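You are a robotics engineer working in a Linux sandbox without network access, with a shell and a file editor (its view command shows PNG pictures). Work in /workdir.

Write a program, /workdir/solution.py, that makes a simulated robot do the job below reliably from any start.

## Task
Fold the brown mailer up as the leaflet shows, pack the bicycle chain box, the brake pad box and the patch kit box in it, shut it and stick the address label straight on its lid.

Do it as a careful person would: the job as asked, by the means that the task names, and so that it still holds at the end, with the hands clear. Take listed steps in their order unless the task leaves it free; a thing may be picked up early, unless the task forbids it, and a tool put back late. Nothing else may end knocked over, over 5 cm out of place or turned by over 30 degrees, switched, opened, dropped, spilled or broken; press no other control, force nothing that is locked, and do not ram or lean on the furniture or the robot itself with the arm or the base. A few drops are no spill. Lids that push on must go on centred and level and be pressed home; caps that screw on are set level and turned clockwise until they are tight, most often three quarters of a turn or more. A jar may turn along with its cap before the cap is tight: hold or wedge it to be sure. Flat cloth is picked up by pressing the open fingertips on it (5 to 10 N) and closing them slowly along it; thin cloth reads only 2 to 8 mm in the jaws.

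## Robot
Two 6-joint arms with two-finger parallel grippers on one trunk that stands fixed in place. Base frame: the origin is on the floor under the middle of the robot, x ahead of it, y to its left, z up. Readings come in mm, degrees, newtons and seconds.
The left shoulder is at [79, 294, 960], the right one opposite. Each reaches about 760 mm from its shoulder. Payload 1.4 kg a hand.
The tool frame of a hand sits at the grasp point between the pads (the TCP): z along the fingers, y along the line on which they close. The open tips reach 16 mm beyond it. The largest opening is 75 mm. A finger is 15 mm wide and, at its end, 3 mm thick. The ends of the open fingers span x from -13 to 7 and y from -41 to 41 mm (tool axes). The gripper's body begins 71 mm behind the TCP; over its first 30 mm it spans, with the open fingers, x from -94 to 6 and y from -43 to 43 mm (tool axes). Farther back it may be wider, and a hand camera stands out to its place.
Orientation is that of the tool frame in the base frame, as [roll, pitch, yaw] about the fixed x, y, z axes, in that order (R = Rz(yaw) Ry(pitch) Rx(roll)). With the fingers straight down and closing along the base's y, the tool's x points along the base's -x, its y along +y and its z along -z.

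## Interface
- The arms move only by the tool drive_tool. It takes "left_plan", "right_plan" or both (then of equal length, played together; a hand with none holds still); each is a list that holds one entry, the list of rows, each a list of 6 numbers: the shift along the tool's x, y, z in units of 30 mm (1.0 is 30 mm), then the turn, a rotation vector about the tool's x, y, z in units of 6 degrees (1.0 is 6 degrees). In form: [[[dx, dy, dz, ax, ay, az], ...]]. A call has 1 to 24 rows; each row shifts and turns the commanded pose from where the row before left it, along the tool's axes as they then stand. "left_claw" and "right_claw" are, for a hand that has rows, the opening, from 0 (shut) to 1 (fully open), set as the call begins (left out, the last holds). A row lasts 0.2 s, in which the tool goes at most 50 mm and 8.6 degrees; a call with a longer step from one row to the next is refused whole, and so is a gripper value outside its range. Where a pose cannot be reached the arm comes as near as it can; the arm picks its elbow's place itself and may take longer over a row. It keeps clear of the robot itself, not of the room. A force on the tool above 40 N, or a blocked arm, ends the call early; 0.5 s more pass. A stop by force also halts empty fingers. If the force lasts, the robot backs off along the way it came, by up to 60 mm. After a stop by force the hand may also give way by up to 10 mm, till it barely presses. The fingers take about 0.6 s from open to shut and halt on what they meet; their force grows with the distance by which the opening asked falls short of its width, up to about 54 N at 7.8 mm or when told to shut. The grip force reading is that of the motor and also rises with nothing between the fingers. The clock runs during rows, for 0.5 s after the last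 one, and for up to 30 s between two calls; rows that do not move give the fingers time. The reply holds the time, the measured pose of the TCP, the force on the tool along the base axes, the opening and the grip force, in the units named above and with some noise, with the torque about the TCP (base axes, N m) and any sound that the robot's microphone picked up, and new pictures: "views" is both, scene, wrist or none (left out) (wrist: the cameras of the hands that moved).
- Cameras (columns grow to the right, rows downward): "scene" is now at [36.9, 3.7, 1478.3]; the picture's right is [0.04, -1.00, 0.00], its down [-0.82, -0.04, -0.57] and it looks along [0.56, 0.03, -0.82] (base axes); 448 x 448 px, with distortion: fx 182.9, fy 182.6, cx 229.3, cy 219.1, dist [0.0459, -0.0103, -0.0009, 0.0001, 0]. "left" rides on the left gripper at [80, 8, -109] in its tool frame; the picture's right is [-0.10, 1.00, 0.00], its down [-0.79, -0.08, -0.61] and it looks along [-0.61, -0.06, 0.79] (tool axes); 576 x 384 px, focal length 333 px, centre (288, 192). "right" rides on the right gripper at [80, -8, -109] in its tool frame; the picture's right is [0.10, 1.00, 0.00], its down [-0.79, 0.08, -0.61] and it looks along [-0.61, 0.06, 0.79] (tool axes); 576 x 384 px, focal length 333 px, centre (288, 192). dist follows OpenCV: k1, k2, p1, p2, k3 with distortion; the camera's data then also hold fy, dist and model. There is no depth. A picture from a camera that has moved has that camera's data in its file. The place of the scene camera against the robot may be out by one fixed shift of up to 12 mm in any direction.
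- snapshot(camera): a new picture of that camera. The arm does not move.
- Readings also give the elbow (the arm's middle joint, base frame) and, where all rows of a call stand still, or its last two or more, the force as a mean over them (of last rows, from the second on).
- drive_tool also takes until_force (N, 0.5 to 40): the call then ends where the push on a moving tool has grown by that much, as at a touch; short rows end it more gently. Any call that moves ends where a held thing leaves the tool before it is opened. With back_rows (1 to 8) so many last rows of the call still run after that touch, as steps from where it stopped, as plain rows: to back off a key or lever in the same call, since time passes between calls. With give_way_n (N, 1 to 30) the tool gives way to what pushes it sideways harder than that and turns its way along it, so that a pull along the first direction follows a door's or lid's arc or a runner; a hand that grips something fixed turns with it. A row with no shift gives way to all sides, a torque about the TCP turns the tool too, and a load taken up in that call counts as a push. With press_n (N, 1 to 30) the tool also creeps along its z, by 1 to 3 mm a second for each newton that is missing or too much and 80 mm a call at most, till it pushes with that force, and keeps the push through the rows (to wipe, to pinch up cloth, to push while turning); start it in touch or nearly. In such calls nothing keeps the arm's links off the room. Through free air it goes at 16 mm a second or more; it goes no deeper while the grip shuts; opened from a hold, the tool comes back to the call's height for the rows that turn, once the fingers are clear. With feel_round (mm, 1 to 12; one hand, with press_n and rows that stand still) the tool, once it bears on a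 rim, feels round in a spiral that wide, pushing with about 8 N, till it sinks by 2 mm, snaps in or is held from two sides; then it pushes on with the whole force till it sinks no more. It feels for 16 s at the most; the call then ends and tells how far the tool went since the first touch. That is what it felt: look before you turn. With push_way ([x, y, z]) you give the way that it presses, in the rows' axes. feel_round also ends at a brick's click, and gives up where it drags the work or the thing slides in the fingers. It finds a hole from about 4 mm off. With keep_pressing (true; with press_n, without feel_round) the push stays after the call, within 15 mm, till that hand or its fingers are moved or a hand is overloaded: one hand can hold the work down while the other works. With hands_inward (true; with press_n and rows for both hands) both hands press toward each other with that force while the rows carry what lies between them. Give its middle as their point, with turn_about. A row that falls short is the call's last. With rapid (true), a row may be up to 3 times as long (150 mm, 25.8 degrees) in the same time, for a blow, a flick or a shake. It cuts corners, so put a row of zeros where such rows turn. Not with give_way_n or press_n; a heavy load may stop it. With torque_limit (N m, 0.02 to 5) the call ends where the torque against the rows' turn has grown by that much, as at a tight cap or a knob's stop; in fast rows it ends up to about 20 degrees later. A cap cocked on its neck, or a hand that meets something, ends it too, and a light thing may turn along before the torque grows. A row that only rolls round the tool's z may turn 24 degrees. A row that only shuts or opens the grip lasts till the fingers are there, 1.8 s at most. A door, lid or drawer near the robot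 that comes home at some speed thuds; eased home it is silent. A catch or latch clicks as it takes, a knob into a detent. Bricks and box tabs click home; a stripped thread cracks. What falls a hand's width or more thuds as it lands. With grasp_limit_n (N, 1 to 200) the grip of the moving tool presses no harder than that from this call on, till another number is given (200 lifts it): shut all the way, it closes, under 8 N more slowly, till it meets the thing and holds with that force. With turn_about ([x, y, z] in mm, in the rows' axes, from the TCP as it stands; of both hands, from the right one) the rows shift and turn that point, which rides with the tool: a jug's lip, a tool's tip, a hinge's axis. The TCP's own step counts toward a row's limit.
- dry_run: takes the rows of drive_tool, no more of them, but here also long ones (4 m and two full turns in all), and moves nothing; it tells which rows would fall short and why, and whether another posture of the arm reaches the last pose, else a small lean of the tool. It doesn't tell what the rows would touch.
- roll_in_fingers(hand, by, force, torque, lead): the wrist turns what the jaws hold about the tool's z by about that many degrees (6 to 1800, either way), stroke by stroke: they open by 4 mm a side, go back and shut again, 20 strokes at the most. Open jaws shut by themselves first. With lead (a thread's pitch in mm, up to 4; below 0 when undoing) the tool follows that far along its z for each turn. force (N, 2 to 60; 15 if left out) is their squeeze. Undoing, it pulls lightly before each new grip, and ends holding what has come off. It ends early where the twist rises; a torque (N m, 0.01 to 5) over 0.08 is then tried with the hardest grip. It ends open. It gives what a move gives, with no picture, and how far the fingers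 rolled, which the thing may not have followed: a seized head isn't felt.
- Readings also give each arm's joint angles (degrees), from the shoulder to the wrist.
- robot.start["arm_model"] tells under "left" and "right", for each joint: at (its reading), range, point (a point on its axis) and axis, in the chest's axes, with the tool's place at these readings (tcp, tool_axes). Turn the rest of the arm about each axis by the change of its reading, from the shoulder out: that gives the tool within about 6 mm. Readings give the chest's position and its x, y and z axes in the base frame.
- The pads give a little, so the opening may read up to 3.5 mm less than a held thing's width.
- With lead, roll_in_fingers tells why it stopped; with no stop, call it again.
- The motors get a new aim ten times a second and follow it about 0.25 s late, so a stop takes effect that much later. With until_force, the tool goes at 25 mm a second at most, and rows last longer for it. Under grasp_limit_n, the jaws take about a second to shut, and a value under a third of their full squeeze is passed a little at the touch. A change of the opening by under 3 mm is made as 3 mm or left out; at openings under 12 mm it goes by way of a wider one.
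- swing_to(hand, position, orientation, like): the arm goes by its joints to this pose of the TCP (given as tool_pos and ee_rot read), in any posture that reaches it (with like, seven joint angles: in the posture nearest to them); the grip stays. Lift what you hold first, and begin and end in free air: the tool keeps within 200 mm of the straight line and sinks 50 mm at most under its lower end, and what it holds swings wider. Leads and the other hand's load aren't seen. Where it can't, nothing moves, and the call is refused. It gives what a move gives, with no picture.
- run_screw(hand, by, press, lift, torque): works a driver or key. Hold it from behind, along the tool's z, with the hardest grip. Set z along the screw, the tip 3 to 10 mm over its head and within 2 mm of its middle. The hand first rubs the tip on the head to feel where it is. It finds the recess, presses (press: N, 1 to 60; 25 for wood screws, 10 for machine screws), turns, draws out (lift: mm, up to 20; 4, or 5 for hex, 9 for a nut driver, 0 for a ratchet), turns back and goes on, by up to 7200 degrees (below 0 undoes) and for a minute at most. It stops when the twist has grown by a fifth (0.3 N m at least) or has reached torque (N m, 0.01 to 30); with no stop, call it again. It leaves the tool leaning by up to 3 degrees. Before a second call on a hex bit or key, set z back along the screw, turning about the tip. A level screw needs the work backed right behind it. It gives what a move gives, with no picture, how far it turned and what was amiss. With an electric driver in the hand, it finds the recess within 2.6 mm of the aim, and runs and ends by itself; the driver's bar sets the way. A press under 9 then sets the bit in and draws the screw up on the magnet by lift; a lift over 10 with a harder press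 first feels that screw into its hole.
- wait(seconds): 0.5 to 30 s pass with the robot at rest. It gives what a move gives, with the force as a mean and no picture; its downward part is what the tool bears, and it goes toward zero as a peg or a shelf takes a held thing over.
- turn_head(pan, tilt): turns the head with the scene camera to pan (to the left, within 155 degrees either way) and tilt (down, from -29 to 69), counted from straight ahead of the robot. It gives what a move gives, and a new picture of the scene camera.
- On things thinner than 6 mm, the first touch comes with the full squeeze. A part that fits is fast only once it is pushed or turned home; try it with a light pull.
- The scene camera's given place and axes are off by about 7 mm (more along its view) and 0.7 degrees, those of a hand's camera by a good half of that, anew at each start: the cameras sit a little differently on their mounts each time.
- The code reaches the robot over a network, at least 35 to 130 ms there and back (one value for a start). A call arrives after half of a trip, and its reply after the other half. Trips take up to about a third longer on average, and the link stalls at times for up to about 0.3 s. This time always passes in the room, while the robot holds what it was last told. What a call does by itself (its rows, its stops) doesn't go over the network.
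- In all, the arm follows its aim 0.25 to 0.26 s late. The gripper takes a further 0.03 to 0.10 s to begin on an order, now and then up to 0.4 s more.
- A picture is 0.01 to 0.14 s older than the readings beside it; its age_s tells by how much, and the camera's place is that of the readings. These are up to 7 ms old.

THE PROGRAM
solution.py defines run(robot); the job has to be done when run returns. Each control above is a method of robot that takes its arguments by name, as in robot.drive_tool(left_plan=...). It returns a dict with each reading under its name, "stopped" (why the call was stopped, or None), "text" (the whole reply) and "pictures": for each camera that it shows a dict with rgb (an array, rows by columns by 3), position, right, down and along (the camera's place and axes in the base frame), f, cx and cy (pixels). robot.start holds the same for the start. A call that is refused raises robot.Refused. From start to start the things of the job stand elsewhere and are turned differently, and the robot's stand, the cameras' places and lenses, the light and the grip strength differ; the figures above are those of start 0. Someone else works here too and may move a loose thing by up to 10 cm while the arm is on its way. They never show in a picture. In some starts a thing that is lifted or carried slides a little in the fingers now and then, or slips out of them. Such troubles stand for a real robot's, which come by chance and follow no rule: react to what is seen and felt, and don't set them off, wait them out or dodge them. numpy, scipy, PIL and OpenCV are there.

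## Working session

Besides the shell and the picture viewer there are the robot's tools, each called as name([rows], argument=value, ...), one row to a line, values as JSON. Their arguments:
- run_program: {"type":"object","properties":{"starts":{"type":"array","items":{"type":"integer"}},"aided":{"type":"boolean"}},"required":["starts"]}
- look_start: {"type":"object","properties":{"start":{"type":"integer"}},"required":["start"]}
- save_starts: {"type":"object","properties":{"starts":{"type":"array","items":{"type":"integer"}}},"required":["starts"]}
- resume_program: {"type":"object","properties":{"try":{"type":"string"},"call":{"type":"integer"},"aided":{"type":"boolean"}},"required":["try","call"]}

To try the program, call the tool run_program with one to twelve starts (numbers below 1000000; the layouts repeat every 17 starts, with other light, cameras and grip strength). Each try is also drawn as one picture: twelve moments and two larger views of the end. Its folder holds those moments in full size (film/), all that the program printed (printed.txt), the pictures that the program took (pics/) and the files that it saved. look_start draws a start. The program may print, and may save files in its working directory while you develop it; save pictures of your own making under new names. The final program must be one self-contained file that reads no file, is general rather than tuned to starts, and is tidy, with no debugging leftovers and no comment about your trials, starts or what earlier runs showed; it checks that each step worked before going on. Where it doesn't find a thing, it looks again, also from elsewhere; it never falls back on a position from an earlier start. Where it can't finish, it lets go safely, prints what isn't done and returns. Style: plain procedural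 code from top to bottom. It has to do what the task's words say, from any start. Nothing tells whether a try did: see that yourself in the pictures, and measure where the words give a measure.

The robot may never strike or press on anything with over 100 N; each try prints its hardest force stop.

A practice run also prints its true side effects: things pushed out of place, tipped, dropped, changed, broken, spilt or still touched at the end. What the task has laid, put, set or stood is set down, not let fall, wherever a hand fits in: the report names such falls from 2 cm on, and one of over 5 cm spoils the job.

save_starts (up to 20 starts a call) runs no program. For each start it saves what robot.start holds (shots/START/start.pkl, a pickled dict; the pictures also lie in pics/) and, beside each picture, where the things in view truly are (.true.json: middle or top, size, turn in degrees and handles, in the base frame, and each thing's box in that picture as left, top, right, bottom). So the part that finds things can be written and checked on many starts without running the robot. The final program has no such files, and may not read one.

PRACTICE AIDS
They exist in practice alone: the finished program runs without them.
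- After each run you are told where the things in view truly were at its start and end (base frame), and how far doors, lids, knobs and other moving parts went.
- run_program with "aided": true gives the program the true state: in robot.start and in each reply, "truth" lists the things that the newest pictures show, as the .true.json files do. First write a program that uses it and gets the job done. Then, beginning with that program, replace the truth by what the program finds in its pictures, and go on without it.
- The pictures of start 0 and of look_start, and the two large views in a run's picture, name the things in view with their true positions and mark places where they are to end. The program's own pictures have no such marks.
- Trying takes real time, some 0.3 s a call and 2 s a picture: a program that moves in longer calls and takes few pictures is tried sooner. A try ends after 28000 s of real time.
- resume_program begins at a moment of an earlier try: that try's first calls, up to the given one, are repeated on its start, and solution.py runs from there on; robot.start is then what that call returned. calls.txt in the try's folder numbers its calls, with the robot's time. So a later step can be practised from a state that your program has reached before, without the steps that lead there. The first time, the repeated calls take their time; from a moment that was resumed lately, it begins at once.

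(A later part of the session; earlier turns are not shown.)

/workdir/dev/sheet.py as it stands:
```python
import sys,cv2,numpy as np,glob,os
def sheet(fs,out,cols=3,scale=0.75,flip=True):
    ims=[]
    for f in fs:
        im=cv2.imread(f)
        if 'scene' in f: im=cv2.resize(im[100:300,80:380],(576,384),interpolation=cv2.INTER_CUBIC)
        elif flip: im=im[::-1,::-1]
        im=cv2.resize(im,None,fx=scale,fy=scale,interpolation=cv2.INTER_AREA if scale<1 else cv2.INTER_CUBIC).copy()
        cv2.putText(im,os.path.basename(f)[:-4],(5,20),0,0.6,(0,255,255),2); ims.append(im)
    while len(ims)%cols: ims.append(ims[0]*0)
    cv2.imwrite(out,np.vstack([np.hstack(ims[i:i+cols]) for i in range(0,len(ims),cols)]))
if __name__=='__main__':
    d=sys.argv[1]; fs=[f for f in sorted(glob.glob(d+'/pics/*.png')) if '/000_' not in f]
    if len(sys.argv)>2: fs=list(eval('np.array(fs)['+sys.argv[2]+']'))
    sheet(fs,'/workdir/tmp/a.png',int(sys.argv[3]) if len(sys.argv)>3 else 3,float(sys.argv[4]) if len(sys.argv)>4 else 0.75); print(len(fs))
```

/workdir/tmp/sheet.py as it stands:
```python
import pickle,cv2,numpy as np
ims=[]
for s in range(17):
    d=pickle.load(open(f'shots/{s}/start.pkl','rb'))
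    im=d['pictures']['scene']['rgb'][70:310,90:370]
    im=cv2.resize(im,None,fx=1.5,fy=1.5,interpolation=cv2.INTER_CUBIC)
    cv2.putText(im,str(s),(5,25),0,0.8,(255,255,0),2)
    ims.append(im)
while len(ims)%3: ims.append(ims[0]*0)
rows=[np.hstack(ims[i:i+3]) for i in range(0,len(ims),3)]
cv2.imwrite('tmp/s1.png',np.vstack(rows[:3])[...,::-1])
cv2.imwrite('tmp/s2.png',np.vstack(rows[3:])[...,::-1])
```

```bash
cd /workdir && cat dev/skills.py dev/steps.py dev/e41.py dev/log.py
```

```text
U_, Y_, Z_ = np.eye(3)
def st(h, n, t=TIP(), pic=True):
    if pic: photo(h)
    P(n, got(h, t), force(h), angles(S['truth']) if pic else '')
def press(h, pt, R, f, tip=TIP(), up=45):
    go({h: [put(h, np.add(pt, [0, 0, up]), R, tip)]})
    hp = put(h, pt, R, tip)
    go({h: [put(h, np.add(pt, [0, 0, 8]), R, tip), hp, pushing(h, hp, [0, 0, -f], tip)]}, step=8, rest=1); S['held', h] = (pt, R, tip)
def lift(h, up=50):
    pt, R, tip = S['held', h]; go({h: [put(h, pt, R, tip), put(h, np.add(pt, [0, 0, up]), R, tip)]}, step=12)
def drag(h, goal, f=8.):
    start = S['box'].copy(); pt = (0, 0, 3)
    ori = lambda: hand(h, -Z_, (.5, -1, 0))
    swing(h, *put(h, (0, 0, 50), ori())); grip({h: 75}); press(h, pt, ori(), f)
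    n = int(max(np.linalg.norm(goal[:2]-start[:2])/15, abs(goal[2]-start[2])/4))+1; lead = np.zeros(3)
    for s in list(np.linspace(0, 1, n+1)[1:])+[1, 1]:
        S['box'] = start+(goal-start)*s; p, R = put(h, pt, ori())
        go({h: [pushing(h, (p+lead, R), [0, 0, -f])]})
        e = p-pose(h)[0]; lead[:2] += .8*e[:2]
    st(h, 'dragged'); S['held', h] = (pt, ori(), TIP()); lift(h)
def wall_hand(h, d, lam): return hand(h, -(C(lam)*d+Sn(lam)*U_), C(lam)*U_-Sn(lam)*d)
def front_dir(a): return np.array([0, -C(a), Sn(a)])
def back_dir(a): return np.array([0, C(a), Sn(a)])
FRONT = np.array([0, -49.2, 1.5]); BACK = np.array([0, 49.2, 1.5])
def catch(h, at, out, pivot, length, top, back, n=8., side=0., R=None):
    """lifts a flat edge by friction; out: away from the crease"""
    at = np.array(at, float); out = np.array(out, float)
    if R is None: R = hand(h, -out*Sn(6.5)-Z_*C(6.5), np.cross(Z_, out) if out[1] else -Y_); t = finger(h, R, 50, out)
    else: t = finger(h, R, 50, out)+[5, 0, 0]
    way = lambda a: out*C(a)+Z_*Sn(a)
    arc = lambda a, r: put(h, pivot+way(a)*r, R, t)
    push = lambda a, r, n, up: pushing(h, arc(a, r), vec(h, -n*way(a)+up*way(a+90)+side*n*np.cross(Z_, out)), t)
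    def radius(): g = got(h, t)-pivot; return np.hypot(g@out, g[2])
    swing(h, *put(h, pivot+out*(length+9)+Z_*50, R, t))
    go({h: [put(h, pivot+out*(length+9)+Z_*30, R, t)]}, claw={h: 50})
    go({h: [put(h, pivot+out*(length+9)+Z_*6, R, t), push(0, length+9, 0, -2)]}, step=8, rest=1)
    go({h: [push(0, length+2, 1, -2), push(0, length+2, .6*n, -2)]}, step=6, rest=1)
    go({h: [push(0, radius(), n, -2)]}, step=6, rest=1)
    for a in np.arange(top % 8, top+1, 8.): go({h: [push(a, radius(), n, 1.5 if a > 8 else .7)]}, step=5)
    st(h, 'top', t); S['robot'].wait(seconds=2)
    r = radius()
    go({h: [push(top+(back-top)*s, r, n*(1-s), 1.5*(1-s)) for s in (.25, .5, .75, 1)]+[arc(back, r+22)]}, step=6); st(h, 'out', t)
WALLS = {'fw': (FRONT, front_dir), 'bw': (BACK, back_dir)}
def wall_angle(h, key):
    n = MIR(h)@BR().T@pose(h)[1][:, 1]; return math.degrees(math.atan2(n[1]*(1 if key == 'fw' else -1), n[2])) % 180
def on_wall(h, key, u, r, lam, a):
    piv, way = WALLS[key]; e = np.interp(a, [120, 160], [0, -25]); out = C(e)*U_+Sn(e)*way(a+90); d = way(a)
    return put(h, piv+85*U_+(u-85)*out+r*d, hand(h, -(C(lam)*d+Sn(lam)*out), C(lam)*out-Sn(lam)*d))
def turn_wall(h, key, u, r, lam, a0, a1, goal=None, f=4., then=None):
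    at_ = lambda a, f: pushing(h, on_wall(h, key, u, r, lam, a), [0, 0, -f])
    start = S['box'].copy(); goal = start if goal is None else np.array(goal, float); path = []
    for s in np.linspace(0, 1, 11): S['box'] = start+(goal-start)*min(1, 1.6*s); path.append(at_(a0+(a1-a0)*s, f*s*s))
    go({h: path}, turn=5, rest=1); a = a1
    for _ in range(3):
        e = a1-wall_angle(h, key)
        if abs(e) < 1.5: break
        a += e; go({h: [at_(a, f)]}, rest=1)
    st(h, 'top cmd %.0f hand %.1f' % (a, wall_angle(h, key))); S['robot'].wait(seconds=3); rest = .585*a1
    if a1 > 100: full('top')
    then = goal if then is None else np.array(then, float); path = []
    for s in np.linspace(0, 1, 8): S['box'] = goal+(then-goal)*np.clip(2*s-1, 0, 1); path.append(at_(a+(rest+2-a)*min(1, 1.3*s), 0))
    go({h: path}, rest=1); relax(h); st(h, 'back hand %.1f' % wall_angle(h, key))
    grip({h: 30}, 3); p, R = aim(h); go({h: [(p-70*R[:, 2], R)]}); st(h, 'free')
EDGE = np.array([5, 0, 16.])
def park(h): swing(h, *PARK[h])
def look(h): retruth(h)
def shove(h, poses, tip=TIP(), tol=1.2, tries=5, goal=None, **kw):
    """pushes through the poses and goes on until the last one is reached"""
    if poses: track(h, poses, **kw)
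    else: poses = [goal]
    for _ in range(tries):
        p, R = pose(h)
        if np.linalg.norm(p+R@tip-poses[-1][0]-poses[-1][1]@tip) < tol: break
        track(h, poses[-1:], rest=1, **kw)
def ease(h, poses, **kw):
    """goes back through the poses while the lead fades"""
    d = lag(h); n = len(poses); go({h: [led(h, pR, d*(1-(i+1)/n)) for i, pR in enumerate(poses)]}, **kw)
def upright(h, p):
    r = np.r_[p[:2]-[60, 300*SIDE[h]], 0]; lean = np.clip((np.linalg.norm(r)-430)/4.5, 0, 35)
    return ex(np.radians(lean)*unit(np.cross(r, Z_)))@DOWN
def slide(goal, pts, f=8., lean=None):
    start = S['box'].copy(); goal = np.array(goal, float)
    def spot(h, s): Rm, tm = box_frame(start+(goal-start)*s*1.15); return Rm@[*pts[h], 0]+tm
    S['box'] = (start+goal)/2; R = {h: leaning(h, *lean) if lean else upright(h, spot(h, .5)) for h in HANDS}; at_ = lambda h, p: (p-R[h]@TIP(), R[h])
    for h in HANDS: swing(h, *at_(h, spot(h, 0)+75*Z_))
    grip({h: 0 for h in HANDS})
    go({h: [at_(h, spot(h, 0)+8*Z_), at_(h, spot(h, 0)), pushing(h, at_(h, spot(h, 0)), -f*Z_)] for h in HANDS}, step=10, rest=1)
    way = {h: spot(h, 1)-spot(h, 0) for h in HANDS}; n = int(max(np.linalg.norm(w) for w in way.values())/10)+2
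    def drag_(h, s, k): v = spot(h, s+.02)-spot(h, s-.02); return pushing(h, at_(h, spot(h, s)), k*.55*f*unit(v+1e-6)*min(1, np.linalg.norm(way[h])/10)-f*Z_)
    go({h: [drag_(h, s, 1) for s in np.linspace(0, 1, n)]+[drag_(h, 1, 1), drag_(h, 1, 0), at_(h, spot(h, 1)), at_(h, spot(h, 1)+75*Z_)] for h in HANDS}, step=10)
    S['box'] = goal
def tip_up():
    R = hand('left', (-Sn(52)*C(15), -Sn(52)*Sn(15), -C(52)), U_)
    swing('left', *put('left', (28, 96, 60), R, EDGE)); grip({'left': 0}); press('left', (28, 96, 3), R, 22, EDGE)
    catch('right', (62, -104), -Y_, np.array([62, 49.2, 0]), 153, 46, 24, 7.5, -.2)
def stand(b):
    h = 'right'; u, r, lam = 55, 28, 35
    def carry(a, d=None):
        d = front_dir(np.interp(a, [20, 55, 90, 112], [45, 66, 92, 112]) if d is None else d)
        return put(h, BACK+u*U_+98.4*front_dir(a)+r*d, wall_hand(h, d, lam))
    R = wall_hand(h, front_dir(48), lam); p = put(h, BACK+u*U_+(98.4+r)*front_dir(b), R)[0]
    go({h: [(p-70*R[:, 2], R)]}, claw={h: 40}); go({h: [(p-30*R[:, 2], R), (p, R)]}, step=12); settle({h: (p, R)}); grip({h: 0}, 5)
    track(h, [carry(a) for a in (22, 34, 46, 58, 70, 80, 90, 98, 105, 105)]); st(h, 'up'); S['robot'].wait(seconds=3)
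    ease(h, [carry(a) for a in (95, 80, 66)], step=12); st(h, 'back')
    pt, R, tip = S['held', 'left']; lift('left', 20); go({'left': [put('left', (110, 96, 80), R, tip)]}); park('left')
    go({h: [carry(a, 70) for a in (50, 35, 20, 10, 5)]}, step=12); S['box'] = np.array([385, 35, -67.])
    go({h: [carry(5, 70), carry(0, 70)]}, step=8, turn=3, rest=1); st(h, 'down')
    turn_wall(h, 'fw', u, r, lam, 70, 85); look(h); park(h)
def back_wall(b):
    h = 'left'; a = max(b, 52); u, r, lam = 97, 42, 57
    p, R = on_wall(h, 'bw', u, r, lam, a); p = p+vec(h, 80*(back_dir(b)-back_dir(a)))*[1, 1, .3]
    swing(h, p-50*R[:, 2], R); grip({h: 40}); settle({h: (p-50*R[:, 2], R)}); st(h, 'pre'); track(h, [(p-25*R[:, 2], R), (p, R)]); st(h, 'in'); grip({h: 0}, 5); st(h, 'shut'); mark('backpinch')
    back_over(a)
def hold_flap(h, f=22):
    R = HR(h, -30, 0, 38); swing(h, *put(h, (135, 12, 90), R)); grip({h: 0}); press(h, (114, 12, 3), R, f, up=25)
def leave_flap(h):
    pt, R, tip = S['held', h]; lift(h, 15); go({h: [put(h, (150, 12, 90), R)]}); park(h)
def front_wall(b, top=151):
    h = 'right'; hold_flap('left', 29); R = wall_hand(h, front_dir(45), 25); u = -45
    at_ = lambda a, r=46: put(h, FRONT+u*U_+r*front_dir(a)-4.5*front_dir(a+90), R)
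    a0 = min(b-18, 70); p = at_(a0)[0]
    swing(h, p-50*R[:, 2], R); grip({h: 0}); go({h: [(p, R)]}, step=12)
    shove(h, [at_(a) for a in np.linspace(a0, top, 9)[1:]]); st(h, 'top'); S['robot'].wait(seconds=3)
    ease(h, [at_(a) for a in np.linspace(top, 85, 6)[1:]], step=10); p = at_(70)[0]; go({h: [(p, R), (p-50*R[:, 2], R)]}); st(h, 'free')
    leave_flap('left'); look(h); park(h)
EAR_HAND = {'bw': [(0, 0, 55, 0), (60, 0, 55, 0), (100, -20, 50, 15), (135, -32, 48, 30)],
            'fw': [(0, -45, 42, 26), (70, -30, 48, 22), (145, -30, 50, 20)]}
def nose(R, d):
    """the part of the shut fingertip that is foremost along d"""
    v = R.T@d; return np.array([7*np.tanh(3*v[0]), 3*np.tanh(3*v[1]), 16.])
def ear_lean(key, th): T = np.array(EAR_HAND[key]); return [np.interp(th, T[:, 0], T[:, i]) for i in (1, 2, 3)]
def ear_pose(h, key, a, th, s=35, r=15):
    piv, way = WALLS[key]; n = way(a+90); m = Sn(th)*U_-C(th)*n; R = leaning(h, *ear_lean(key, th))
    return put(h, piv+85*U_+r*way(a)+s*(C(th)*U_+Sn(th)*n)+1.5*m, R, nose(R, vec(h, -m)))
def ear(h, key, a, top=146):
    at_ = lambda th: ear_pose(h, key, a, th)
    p, R = at_(-36); swing(h, p-55*R[:, 2], R); grip({h: 0}); go({h: [(p, R)]}, step=12)
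    go({h: [at_(th) for th in np.linspace(-12, top-15, 9)]}, step=5); shove(h, [at_(top)], tol=2); st(h, 'top'); S['robot'].wait(seconds=2)
    ease(h, [at_(th) for th in np.linspace(top, 75, 4)[1:]], step=10); p, R = at_(60); go({h: [(p, R), (p-55*R[:, 2], R)]}); st(h, 'free')
def back_over(a, top=152):
    turn_wall('left', 'bw', 97, 42, 57, a, top, (408, 70, -66), 7, (416, 92, -96)); look('left'); park('left')
def side_hand(h, out, near=37): return hand(h, (-Sn(out)*C(near), Sn(near), -C(out)*C(near)), (-Sn(out)*Sn(near), -C(near), -C(out)*Sn(near)))
def side_catch(h, n=6., y=-18):
    R = side_hand(h, 6.5, 32); t = finger(h, R, 50, U_)+[5, 0, 0]; pivot = np.array([147, y, 0.]); way = lambda a: U_*C(a)+Z_*Sn(a)
    arc = lambda a, r: put(h, pivot+way(a)*r, R, t)
    push = lambda a, r, F: pushing(h, arc(a, r), vec(h, F), t)
    def polar(): g = got(h, t)-pivot; return math.degrees(math.atan2(g[2], g[0])), np.hypot(g[0], g[2])
    swing(h, *put(h, pivot+U_*67+Z_*45, R, t)); grip({h: 50})
    go({h: [put(h, pivot+U_*67+Z_*6, R, t), push(0, 67, -2*Z_)]}, step=8, rest=1)
    go({h: [push(0, 59, -U_-2*Z_), push(0, 59, -.6*n*U_-2*Z_)]}, step=6, rest=1)
    go({h: [push(0, polar()[1], -n*U_-2*Z_)]}, step=6, rest=1)
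    for _ in range(10):
        a, r = polar(); P('   %.0f %.0f' % (a, r), force(h))
        if a > 30: break
        go({h: [push(max(a, 0)+(9 if a < 5 else 13 if a < 20 else 10), r, -n*way(a+3)+(.7+a/22)*way(a+90))]}, step=5)
    st(h, 'top', t); S['robot'].wait(seconds=1.5)
    go({h: [push(a-8, r, -.7*n*way(a-8)), push(a-16, r, -.4*n*way(a-16)), arc(a-22, r), arc(a-26, r+20), put(h, (235, y, 60), R, t)]}, step=7); st(h, 'out', t)
def ray(a): return np.array([C(a), 0, Sn(a)])
def wedge(t1, psi, s, r=38.):
    """where the outer and the inner fingertip touch the double wall"""
    A = np.array([88.4, 0, 1.5])
    return A+r*ray(t1)+3.2*ray(t1-90), A+55.2*ray(t1)+6.7*ray(t1+psi/2)+s*ray(t1+psi)+3.2*ray(t1+psi-90)
def roll_pose(h, t1, psi, s):
    O, I = wedge(t1, psi, s); O[2] = min(O[2], I[2]); d = I-O
    out = math.degrees(math.atan2(d[2], -d[0])); w = np.linalg.norm(d)-3.4; R = side_hand(h, out, 40)
    return put(h, O+3*Y_, R, finger(h, R, w, U_)), w
def hold_floor(h, f=22):
    R = leaning(h, 90, 35, 7); swing(h, *put(h, (70, -10, 105), R)); grip({h: 0}); press(h, (21, -3, 3), R, f)
def sweep(h):
    def at_(u, z, out, w=0): R = side_hand(h, out, 30); return put(h, (u, -3, z), R, finger(h, R, w, -U_))
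    arc = lambda r, a, out: at_(88.4+r*C(a), 1.5+r*Sn(a), out); tip = lambda: finger(h, pose(h)[1], S['read'][h+'_width'], -U_)
    go({h: [at_(225, 45, 50)]}, claw={h: 0}); go({h: [at_(216, 8, 50), at_(197, 8, 50)]}, step=10, rest=1)
    go({h: [arc(*x) for x in ((104, 14, 50), (98, 28, 50), (86, 44, 46), (76, 60, 38), (72, 76, 28))]}, step=7, rest=1); settle({h: arc(72, 82, 25)}); st(h, 'raised', tip())
    for u, z, w in ((86, 72, 0), (78, 70, 0), (71, 68, 14), (64, 66, 28), (56, 63, 36)):
        track(h, [at_(u, z, 25, w)]*2, claw={h: w}, limit=11); st(h, 'push %d %d' % (u, z), tip())
def under(h, r, a, out, w): R = side_hand(h, out); return put(h, np.array([88.4, 0, 1.5])+r*ray(a), R, finger(h, R, w, U_))
def side_up(h):
    at_ = lambda r, a, out, w=75: under(h, r, a, out, w); lead = lambda r, a, out, f: pushing(h, at_(r, a, out), vec(h, f*ray(a+90)), finger(h, at_(r, a, out)[1], 75, U_))
    tip = lambda: finger(h, pose(h)[1], S['read'][h+'_width'], U_)
    p, R = at_(72, 3, 50); swing(h, p-75*R[:, 2], R); grip({h: 75}); go({h: [(p, R)]}, step=12, rest=1); st(h, 'low', tip())
    shove(h, [at_(60, 3, 50), at_(51, 4, 50)], tol=2, tries=2, limit=8); st(h, 'under', tip())
    for x in ((49, 14, 50), (49, 26, 52), (48, 42, 54), (48, 58, 56)): track(h, [at_(*x)], step=7, limit=10); st(h, 'raise', tip())
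    shove(h, [at_(48, 72, 58), at_(48, 83, 58)], tol=2, tries=2, limit=8); st(h, 'raised', tip())
    track(h, [at_(43, 84, 54, 62)], claw={h: 62}, rest=1, limit=8); st(h, 'over', tip())
def roll(h, stages):
    for t1, psi, s in stages:
        pR, w = roll_pose(h, t1, psi, s); r = track(h, [pR], claw={h: w}, rest=1, limit=9)
        if r['stopped']: track(h, [pR], claw={h: w}, rest=1, limit=9)
        st(h, 'roll %d' % psi, finger(h, pR[1], S['read'][h+'_width'], U_))
ROLL = ((89, 78, 36), (89, 95, 35), (89, 112, 35), (89, 126, 36), (89, 138, 39), (89, 149, 42), (90, 158, 42))
def lock(h):
    p, R = roll_pose(h, 90, 178, 41)[0]
    for _ in range(3):
        go({h: [(p, R)]}, claw={h: 0}, rest=6, grasp_limit_n=200); w = S['read'][h+'_width']; st(h, 'squeeze %.1f' % w)
        if w > 9.6: grip({h: w+3}, 3); continue
        for dz in (4, 8, 10): go({h: [(p-dz*Z_, R)]}, claw={h: 0}, rest=3, grasp_limit_n=8)
        break
    mark('squeezed'); relax(h); grip({h: 22}, 3, grasp_limit_n=200); st(h, 'open'); p, R = aim(h); go({h: [(p-60*R[:, 2], R)]}); st(h, 'free')
def sound(r):
    for l in r['text'].split('\n'):
        if 'sound' in l.lower() or 'click' in l or 'hear' in l: P('SOUND', l[:100])
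WORK = np.array([418., 88, -90])
def square_up(goal=WORK):
    d = S['box']-goal
    if np.hypot(*d[:2]) > 12 or abs(d[2]) > 4:
        slide(goal, {'left': (-125, 0), 'right': (125, 0)}, lean=(90, 15, 0)); park('left'); park('right'); look('scene')
def hold_ears(h, th, f=18.):
    R = leaning(h, 90, 15, 1); u = 85+27*C(th); at_ = lambda u, z, f: pushing(h, put(h, (u, 0, z), R), [0, 0, -f])
    pt, R0, tip = S['held', h]; lift(h, 65); go({h: [put(h, (u+10, -5, 90), R)]}); go({h: [at_(u, 70, 0)]}, claw={h: 66}, rest=1); settle({h: at_(u, 66, 0)})
    go({h: [at_(u, 55, 0), at_(u-2, 54, f)]}, step=7, rest=1); st(h, 'on')
    for w, z, du in ((58, 53, 5), (51, 51, 8), (46, 50, 10)): go({h: [at_(u-du, z, f)]}, claw={h: w}, rest=1)
    st(h, 'drawn %.1f' % S['read'][h+'_width']); S['held', h] = ((u, 0, 50), R, TIP())
def seat(hs, f=20.):
    at_ = lambda h, z, f: pushing(h, put(h, (84, 0, z), leaning(h, 90, 0, 10), TIP()), [0, 0, -f])
    for h in hs: swing(h, *at_(h, 95, 0))
    go({h: [at_(h, 68, 0)] for h in hs}, claw={h: 0 for h in hs}, rest=1); settle({h: at_(h, 66, 0) for h in hs})
    go({h: [at_(h, 60, 0), at_(h, 58, f/2), at_(h, 58, f)] for h in hs}, step=6, rest=3)
    for h in hs: st(h, 'seat')
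    go({h: [at_(h, 60, 0), at_(h, 100, 0)] for h in hs}, step=10)
ITEMS = {'chain': ('left', 95, 45, 20), 'brake': ('left', 70, 42, 18), 'patch': ('right', 75, 38, 20)}
def item(name):
    photo('scene'); t = [t for t in S['truth'] if name in t['name'] and 'box' in t['name']][0]; P(name, t['centre'], t['yaw'], t['tilt']); return np.array([*t['centre'][:2], t['yaw']])
def travel(h, *poses, **kw):
    """straight lines where the arm can follow them, else by the joints"""
    for b in poses:
        a = aim(h)
        if min(margin(h, *between(a, b, t)) for t in np.linspace(.1, .9, 9)) > 1: go({h: [b]}, step=45, turn=8, **kw)
        else: swing(h, *b)
def over(h, b, leans, z=9):
    """the hand over a box, jaws across it; None if out of reach"""
    options = [(np.array([b[0], b[1], TABLE+z])-R@TIP(), R) for lean in leans for R in (rz(b[2]+k)@ry(-lean)@DOWN for k in (0, 180))]
    room = lambda pR: min(reach(h, *pR), reach(h, pR[0]+60*Z_, pR[1]), 12)
    options = [pR for pR in options if room(pR) > 4 and (pR[0]-166*pR[1][:, 2])[1]*SIDE[h] < max(470, b[1]*SIDE[h]+25)]
    return max(options, key=room) if options else None
def reach(h, p, R):
    q = ik(h, p, R); return -99 if q is None else min(margin(h, p, R), (q[2]-14)/2)
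def pick(h, p, R):
    travel(h, (p+100*Z_, R)); go({h: [(p+25*Z_, R)]}, claw={h: 75}); settle({h: (p+25*Z_, R)}); go({h: [(p+aim(h)[0]-pose(h)[0], R)]}, step=10, rest=1)
    grip({h: 0}, 6, grasp_limit_n=14); P('picked', S['read'][h+'_width'], pose(h)[0]-p); go({h: [(p+100*Z_, R)]})
def set_down(h, p, R, w):
    travel(h, (p+100*Z_, R)); go({h: [(p+20*Z_, R)]}); settle({h: (p+20*Z_, R)}); go({h: [(p+(aim(h)[0]-pose(h)[0])*[1, 1, .5]-2*Z_, R)]}, step=8, rest=1)
    relax(h); grip({h: 75}, 3); go({h: [(p+100*Z_, R)]})
def pull(h, b, H):
    d = unit([80-b[0], 300*SIDE[h]-b[1], 0]); a = math.degrees(math.atan2(-d[1], -d[0])); R = rz(a)@ry(-28)@DOWN; axis = np.array([C(b[2]), Sn(b[2]), 0])
    p = np.array([b[0], b[1], TABLE+H])-R@EDGE
    travel(h, (p+60*Z_, R)); go({h: [(p+12*Z_, R)]}, claw={h: 0}); settle({h: (p+12*Z_, R)})
    go({h: [(p, R), pushing(h, (p, R), -6*Z_)]+[pushing(h, (p+s*d, R), 3.5*d-6*Z_) for s in (10, 100)]+[pushing(h, (p+100*d, R), -6*Z_), (p+100*d, R), (p+100*d+60*Z_, R)]}, step=8)
def fetch(name, leans, spot):
    h, L, w, H = ITEMS[name]
    for _ in range(4):
        b = item(name); pR = over(h, b, leans)
        if pR: pick(h, *pR); return
        pR = over(h, b, (0, 10, 20, 30))
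        if pR is None: pull(h, b, H); continue
        pick(h, *pR); lean = math.degrees(math.acos(-pR[1][2, 2])); set_down(h, *over(h, spot, [lean]), w)
def stow(name, pt, R, back):
    h, L, w, H = ITEMS[name]; at_ = lambda dy, z, du=0: put(h, (pt[0]+du, pt[1]+dy, z), R)
    travel(h, at_(-90, 130, 140), at_(-70, 110)); go({h: [at_(-back, 80)]}); settle({h: at_(-back, 80)}); e = aim(h)[0]-pose(h)[0]; st(h, 'above')
    go({h: [(at_(-back*s, pt[2]+(80-pt[2])*s)[0]+e*[1, 1, max(s, .3)], R) for s in (.5, 0)]}, step=8, rest=1); st(h, 'down')
    relax(h); grip({h: w+7}, 3); p, R = aim(h); go({h: [(p-25*R[:, 2], R), at_(-back-10, 100)]}, step=12); st(h, 'left it'); travel(h, at_(-90, 130), PARK[h]); item(name)
def pack():
    fetch('chain', (12, 6, 18), (500, 380, 0)); stow('chain', (0, 12, 18), leaning('left', 90, 12, 15), 10); mark('chain'); look('scene')
    fetch('brake', (40, 44), (500, 340, 0)); stow('brake', (27, 4, 32), leaning('left', 0, 0, 40), 6); mark('brake'); look('scene')
    fetch('patch', (40, 44), (420, -300, 0)); stow('patch', (27, 4, 32), leaning('right', 0, 0, 40), 6); mark('patch')
WING = np.array([(0, 0, 55, 9), (60, 0, 55, 7), (100, -20, 52, 15), (135, -32, 45, 32), (165, -40, 32, 48)])
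def wing_pose(h, th, s=36):
    R = leaning(h, *[np.interp(th, WING[:, 0], WING[:, i]) for i in (1, 2, 3)]); m = np.array([Sn(th), C(th), 0])
    return put(h, np.array([77+s*C(th), 50-4*C(th)-s*Sn(th), 100])+1.5*m, R, nose(R, vec(h, -m)))
def hold_wall(h, f=14):
    R = side_hand(h, 0, 42); at_ = lambda z: put(h, (85, -14+(36-z)*.5, z), R)
    travel(h, put(h, (170, -90, 130), R), at_(85)); go({h: [at_(70)]}, claw={h: 34}); settle({h: at_(70)}); go({h: [at_(38)]}, step=10, rest=1); grip({h: 0}, 5, grasp_limit_n=30)
    go({h: [pushing(h, pose(h), -f*Z_)]}, step=8, rest=1); st(h, 'holds %.1f' % S['read'][h+'_width'])
def leave_wall(h):
    relax(h); grip({h: 30}, 3); p, R = aim(h); travel(h, (p-60*R[:, 2], R), put(h, (170, -90, 130), R), PARK[h])
def wing(h, top=160):
    at_ = lambda th: wing_pose(h, th); p, R = at_(-30)
    travel(h, put(h, (180, -30, 130), R), (p-50*R[:, 2], R)); go({h: [(p, R)]}, claw={h: 0}, step=12); settle({h: (p, R)})
    for th in np.linspace(-5, top, 12):
        track(h, [at_(th)], step=6, limit=10); shove(h, [], tol=4, tries=2, goal=at_(th), limit=10); st(h, 'wing %d' % th)
    shove(h, [at_(top)], tol=2); st(h, 'top'); S['robot'].wait(seconds=2)
    ease(h, [at_(th) for th in np.linspace(top, 85, 4)[1:]], step=10); p, R = at_(65); go({h: [(p, R), (p-55*R[:, 2], R)]}); st(h, 'free'); travel(h, put(h, (180, -60, 130), R))
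CREASE = np.array([0, 49.2, 56.3])
def tuck_pose(h, u, lid, th, t=9, out=45):
    """pinching the tuck flap t mm from its crease"""
    way = lambda a: np.array([0, -Sn(a), C(a)]); d = way(lid+th)
    return put(h, CREASE+u*U_+95*way(lid)+t*d, hand(h, -(C(out)*d+Sn(out)*U_), U_))
def tuck_bend(h, top=86):
    at_ = lambda th: tuck_pose(h, 28, 0, th); p, R = at_(0); up = p-70*R[:, 2]
    travel(h, (up+vec(h, (60, -90, 0)), R), (up, R)); grip({h: 50}); settle({h: (up, R)}); go({h: [(p, R)]}, step=12); settle({h: (p, R)}); grip({h: 0}, 5, grasp_limit_n=25); st(h, 'pinch %.1f' % S['read'][h+'_width'])
    track(h, [at_(th) for th in np.linspace(0, top, 8)[1:]], turn=6, limit=6); shove(h, [at_(top)], tol=2, tries=2, limit=6); st(h, 'bent'); S['robot'].wait(seconds=2)
    ease(h, [at_(th) for th in (top-15, .56*top)], turn=6, rest=1); relax(h); grip({h: 30}, 3); p, R = aim(h); go({h: [(p-65*R[:, 2], R)]}); st(h, 'free')
def hold_top(h, f=22):
    """from pinching the side wall to pressing on its top"""
    relax(h); u = got(h)[0]; st(h, 'wall'); grip({h: 24}, 3); p, R = aim(h); go({h: [(p-42*R[:, 2], R)]})
    R = side_hand(h, 24, 20); tip = finger(h, R, 2.6, U_)+[6, 0, 0]; at_ = lambda z: put(h, (u, -8, z), R, tip)
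    go({h: [at_(72), at_(64)]}, claw={h: 0}, rest=1); settle({h: at_(63)}); st(h, 'over', tip); p = at_(58)[0]+(aim(h)[0]-pose(h)[0])*[1, 1, 0]
    go({h: [pushing(h, (p, R), -3*Z_, tip)]}, step=3, rest=2); st(h, 'touch', tip)
    go({h: [pushing(h, pose(h), -f*Z_, tip)]}, step=6, rest=2); S['held', h] = ((u+2, -8, 60), R, tip); st(h, 'on top', tip)
def ridge(h, lid, th, s, t, near=None, w=None, u=12, out=38):
    """the rear fingertip on the lid, s mm from the tuck's crease, the front one on the tuck, t mm from it"""
    way = lambda a: np.array([0, -Sn(a), C(a)]); c = CREASE+u*U_+95*way(lid)
    back = c-s*way(lid)+3.2*way(lid-90); d = c+t*way(lid+th)+3.2*way(lid+th-90)-back
    if near is None: near = math.degrees(math.atan2(-d[2], -d[1])); w = np.linalg.norm(d)-3.4
    up = way(near); R = hand(h, -(C(out)*up+Sn(out)*U_), U_)
    return put(h, back, R, finger(h, R, w, way(near-90))+[5, 0, 0]), w
def mould(h, a, b, tol=2.5, **kw):
    """goes from one pose and opening to the next, hand and jaws in step"""
    n = int(abs(b[1]-a[1])/9)+1
    for t in np.arange(1, n+1)/n: track(h, [between(a[0], b[0], t)], claw={h: a[1]+(b[1]-a[1])*t}, step=7, **kw)
    shove(h, [], tol=tol, tries=2, goal=b[0], **kw)
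def shut(h):
    tip = lambda: finger(h, pose(h)[1], S['read'][h+'_width'], Y_)+[5, 0, 0]
    (p, R), w = ridge(h, -8, 0, 12, 0, -10, 75); travel(h, (p+vec(h, (70, -40, 50)), R), (p+vec(h, (35, 0, 42)), R)); grip({h: 75}); go({h: [(p, R)]}, step=12); settle({h: (p, R)}); st(h, 'behind', tip()); last = ((p, R), 75)
    for a in ((2, 0, 11, 0, -12, 75), (12, 0, 10, 0, -14, 75), (22, 0, 9, 0, -16, 75), (32, 0, 8, 0, -18, 75), (34, 0, 8, 0, -18, 46),
              (38, 64, 9, 38), (43, 80, 13, 37), (48, 95, 18, 36), (53, 107, 24, 34), (57, 114, 28, 33), (62, 113, 30, 31), (67, 108, 30, 27),
              (72, 0, 28, 0, 16, 70), (80, 0, 24, 0, 16, 72), (88, 0, 22, 0, 16, 72)):
        pR, w = ridge(h, *a); mould(h, last, (pR, w), limit=9); last = (pR, w); st(h, 'shut %d %d' % a[:2], tip())
    mark('down'); pR, w = ridge(h, 90, 0, 22, 0, 16, 72); go({h: [pushing(h, pR, -15*Z_)]}, step=5, rest=8); st(h, 'home', tip())
    go({h: [pR, (pR[0]+10*Z_, pR[1])]}, step=4, rest=2); st(h, 'eased', tip()); go({h: [(pR[0]+70*Z_, pR[1])]}, step=8); st(h, 'off', tip())
def main(robot):
    again(robot,'066_start12',644); p,R=aim('right'); travel('right',(p+[0,-40,40],R))
    hold_top('left'); mark('held')
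    if got('left')[2]<54: return
    shut('right'); park('right'); lift('left'); park('left'); full('shut'); mark('shut')
def light(v):
    if isinstance(v, dict): return {k: light(x) for k, x in v.items() if k not in ('rgb', 'robot', 'out', 'text')}
    if isinstance(v, (list, tuple)): return type(v)(light(x) for x in v)
    return v
class Log:
    """Development only: records every call and its reply."""
    def __init__(s, robot):
        s.r = robot; s.log = [('start', {}, robot.start)]; s.start = robot.start; s.Refused = robot.Refused; s.states = {}
    def state(s): s.states[S.get('base', 0)+len(s.log)-1] = pickle.dumps(light(S))
    def __getattr__(s, n):
        f = getattr(s.r, n)
        def g(**k):
            s.state(); r = f(**k); s.log.append((n, k, r)); return r
        return g
    def save(s):
        s.state(); pickle.dump(s.log, open('log.pkl', 'wb')); pickle.dump(s.states, open('states.pkl', 'wb'))
def run(robot):
    L = Log(robot)
    try: main(L)
    except Exception:
        import traceback; P(traceback.format_exc()[-900:])
    finally: L.save()
```

resume_program(try="066_start12", call=644, aided=true)

```text
start 12: the program ran to its end; ended at 865 s after 88 calls; force stops 0; side effects: none; picture: runs/068_start12/film.png
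truly, at the start (base frame, mm): brown mailer middle [404.0, 88.0, 751.0], turned -74.0 degrees; bicycle chain box middle [394.0, 456.0, 760.0], turned -21.0 degrees; brown mailer inside top [408.0, 89.0, 753.0], turned -74.0 degrees; brake pad box middle [646.0, 288.0, 759.0], turned -110.0 degrees; patch kit box middle [405.0, -228.0, 760.0], turned 27.0 degrees; address label middle [615.0, -127.0, 826.0], turned -114.0 degrees; brown mailer left wall top middle [363.0, 229.0, 751.0], turned to -0.0 degrees (shut 90.0, open 0.0); brown mailer left inner wall middle [355.0, 258.0, 751.0], turned to -0.0 degrees (shut 90.0, open 0.0); brown mailer left outer wall middle [372.0, 199.0, 751.0], turned to -0.0 degrees (shut 90.0, open 0.0); brown mailer left front ear middle [302.0, 169.0, 751.0], turned to -0.0 degrees (shut 90.0, open 0.0); brown mailer right front ear middle [361.0, -35.0, 751.0], turned to -0.0 degrees (shut 90.0, open 0.0); brown mailer left back ear middle [447.0, 211.0, 751.0], turned to 0.0 degrees (shut 90.0, open 0.0); brown mailer front wall middle [331.0, 67.0, 751.0], turned to 0.0 degrees (shut 90.0, open 0.0); brown mailer right outer wall middle [436.0, -24.0, 751.0], turned to -0.0 degrees (shut 90.0, open 0.0); brown mailer right wall top middle [445.0, -53.0, 751.0], turned to -0.0 degrees (shut 90.0, open 0.0); brown mailer right inner wall middle [453.0, -82.0, 751.0], turned to -0.0 degrees (shut 90.0, open 0.0)
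truly, at the end (base frame, mm): brake pad box middle [646.0, 288.0, 759.0], turned -110.0 degrees; patch kit box middle [405.0, -228.0, 760.0], turned 27.0 degrees; address label middle [615.0, -127.0, 825.0], turned -114.0 degrees; brown mailer left wall top middle [411.0, 168.0, 806.0], turned to 94.0 degrees (shut 90.0, open 0.0); brown mailer left inner wall middle [411.0, 164.0, 779.0], turned to 85.2 degrees (shut 90.0, open 0.0); brown mailer front wall middle [360.0, 84.0, 779.0], turned to 89.3 degrees (shut 90.0, open 0.0); brown mailer lid middle [410.0, 83.0, 804.0], turned to 91.5 degrees (shut 90.0, open 0.0); brown mailer right wall top middle [408.0, -3.0, 806.0], turned to 90.2 degrees (shut 90.0, open 0.0); brown mailer right outer wall middle [408.0, -6.0, 779.0], turned to 89.5 degrees (shut 90.0, open 0.0); brown mailer right inner wall middle [408.0, 1.0, 780.0], turned to 89.0 degrees (shut 90.0, open 0.0)
truly, parts that move: brown mailer left wall top turns from 90 (shut) to 0 (open) degrees: -0 at the start, -0 to 94.1 on the way, 94 at the end; brown mailer left inner wall turns from 90 (shut) to 0 (open) degrees: -0 at the start, -0 to 90 on the way, 85.2 at the end; brown mailer left outer wall turns from 90 (shut) to 0 (open) degrees: -0 at the start, -0 to 90 on the way, 89.5 at the end; brown mailer left front ear turns from 90 (shut) to 0 (open) degrees: -0 at the start, -0 to 89.5 on the way, 89.4 at the end; brown mailer right front ear turns from 90 (shut) to 0 (open) degrees: -0 at the start, -0 to 89.4 on the way, 89.4 at the end; brown mailer left back ear turns from 90 (shut) to 0 (open) degrees: 0 at the start, 0 to 89.5 on the way, 89.5 at the end; brown mailer front wall turns from 90 (shut) to 0 (open) degrees: 0 at the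 start, 0 to 89.6 on the way, 89.3 at the end; brown mailer right outer wall turns from 90 (shut) to 0 (open) degrees: -0 at the start, -0 to 89.5 on the way, 89.5 at the end
```

```bash
cd /workdir && Q=1 N=70 sh last.sh '0:24' 6 0.4; cat last.sh
```

```text
wall [ 85.3 -15.3  38.6] [0.5 1.2 0.1] llw=92 rlw=93 B[410  83 752] -91 t0
over [85.7 -8.4 62. ] [-0.1  0.6 -0.6] llw=92 tf=47 B[410  83 751] -91 t0
touch [ 86.2 -12.5  57. ] [-1.1 -0.3 -4.9] llw=92 tf=47 B[410  83 751] -91 t0
on top [ 89.5 -15.7  54.5] [ -0.5   0.5 -21.5] liw=85 llw=92 lwt=94 tf=47 B[410  83 751] -91 t0
MARK held 658
behind [ 12.3  63.1 134.6] [ 4.  -5.9 -0.6] liw=85 llw=92 lwt=94 rlw=93 tf=47 B[410  83 751] -91 t0
shut 2 0 [ 12.3  49.9 139.8] [-2.   3.4  2.9] liw=85 llw=92 lwt=94 rlw=93 tf=47 B[410  83 751] -91 t0
shut 12 0 [ 12.5  36.  142.2] [-0.6 -1.4 -0.1] l=8 liw=85 llw=92 lwt=94 rlw=93 tf=46 B[410  83 751] -91 t0
shut 22 0 [ 11.8  21.  138.6] [ 0.5 -3.5 -1.5] l=18 liw=85 llw=92 lwt=94 rlw=93 tf=46 B[410  83 751] -91 t0
shut 32 0 [ 11.4   5.8 132.1] [ 0.7 -5.6 -2.1] l=29 liw=85 llw=92 lwt=94 rlw=93 tf=46 B[410  83 751] -91 t0
shut 34 0 [  9.9   2.5 130.6] [-0.9  2.8 -0.9] l=31 liw=85 llw=92 lwt=94 rlw=93 tf=46 B[410  83 751] -91 t0
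shut 38 64 [ 10.3  -3.1 125.9] [ 3.9 -4.4 -2.1] l=37 liw=85 llw=92 lwt=94 rlw=93 tf=60 B[410  83 751] -91 t0
shut 43 80 [ 12.1  -6.6 118.6] [-0.5  1.3 -1.6] l=44 liw=85 llw=92 lwt=94 rlw=93 tf=71 B[410  83 751] -91 t0
shut 48 95 [ 12.1  -7.  108.9] [ 0.4  3.7 -3.5] l=50 liw=85 llw=92 lwt=94 rlw=93 tf=88 B[410  83 751] -91 t0
shut 53 107 [ 12.2  -4.4 102.6] [ 0.1  2.  -5.2] l=54 liw=85 llw=92 lwt=94 rlw=93 tf=104 B[410  83 751] -91 t0
shut 57 114 [11.7 -3.4 95.1] [ 0.5  2.4 -2.4] l=57 liw=85 llw=92 lwt=94 rlw=93 tf=114 B[410  83 751] -91 t0
shut 62 113 [11.7 -5.5 91.3] [-0.4  1.2 -3. ] l=59 liw=85 llw=92 lwt=94 rlw=93 tf=113 B[410  83 751] -91 t0
shut 67 108 [11.2 -8.6 85.7] [-0.1  1.9 -4.9] l=64 liw=85 llw=92 lwt=94 rlw=93 tf=108 B[410  83 751] -91 t0
shut 72 0 [ 12.4 -11.3  81.2] [ 0.6 -3.1 -2.4] l=67 liw=85 llw=92 lwt=94 rlw=93 tf=104 B[410  83 751] -91 t0
shut 80 0 [ 17.9 -29.9  60.8] [ 1.6 -1.2  0.2] l=90 liw=85 llw=92 lwt=94 rlw=93 tf=90 B[410  83 751] -91 t0
shut 88 0 [ 13.2 -24.8  59.7] [-0.5  0.5 -0.8] l=90 liw=85 llw=92 lwt=94 rlw=93 tf=90 B[410  83 751] -91 t0
MARK down 718
home [ 20.4 -30.   50.1] [ -1.9   2.4 -14.9] l=92 liw=85 llw=92 lwt=94 rlw=93 tf=88 B[410  83 751] -91 t0
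eased [ 14.3 -25.3  64.2] [0.4 0.7 1.2] l=92 liw=85 llw=92 lwt=94 rlw=93 tf=88 B[410  83 751] -91 t0
off [ 14.1 -25.3 124.3] [0.9 0.3 0.2] l=92 liw=85 llw=92 lwt=94 tf=88 B[410  83 751] -91 t0
FULL shut l=92 liw=85 lwt=94 rlw=93 tf=88 B[410  83 751] -91 t0
MARK shut 732
24
d=$(ls -d /workdir/runs/*/ | tail -1); cat ${d}out.txt | tail -${N:-60} | if [ -n "$Q" ]; then sed -E 's/(bw|fw|low|row|lwt|rwt|liw|riw|lfe|rfe|lbe|rbe)=(8[7-9]|9[0-3]) //g'; else cat; fi; [ -n "$1" ] && python3 /workdir/dev/sheet.py $d "$@"
```

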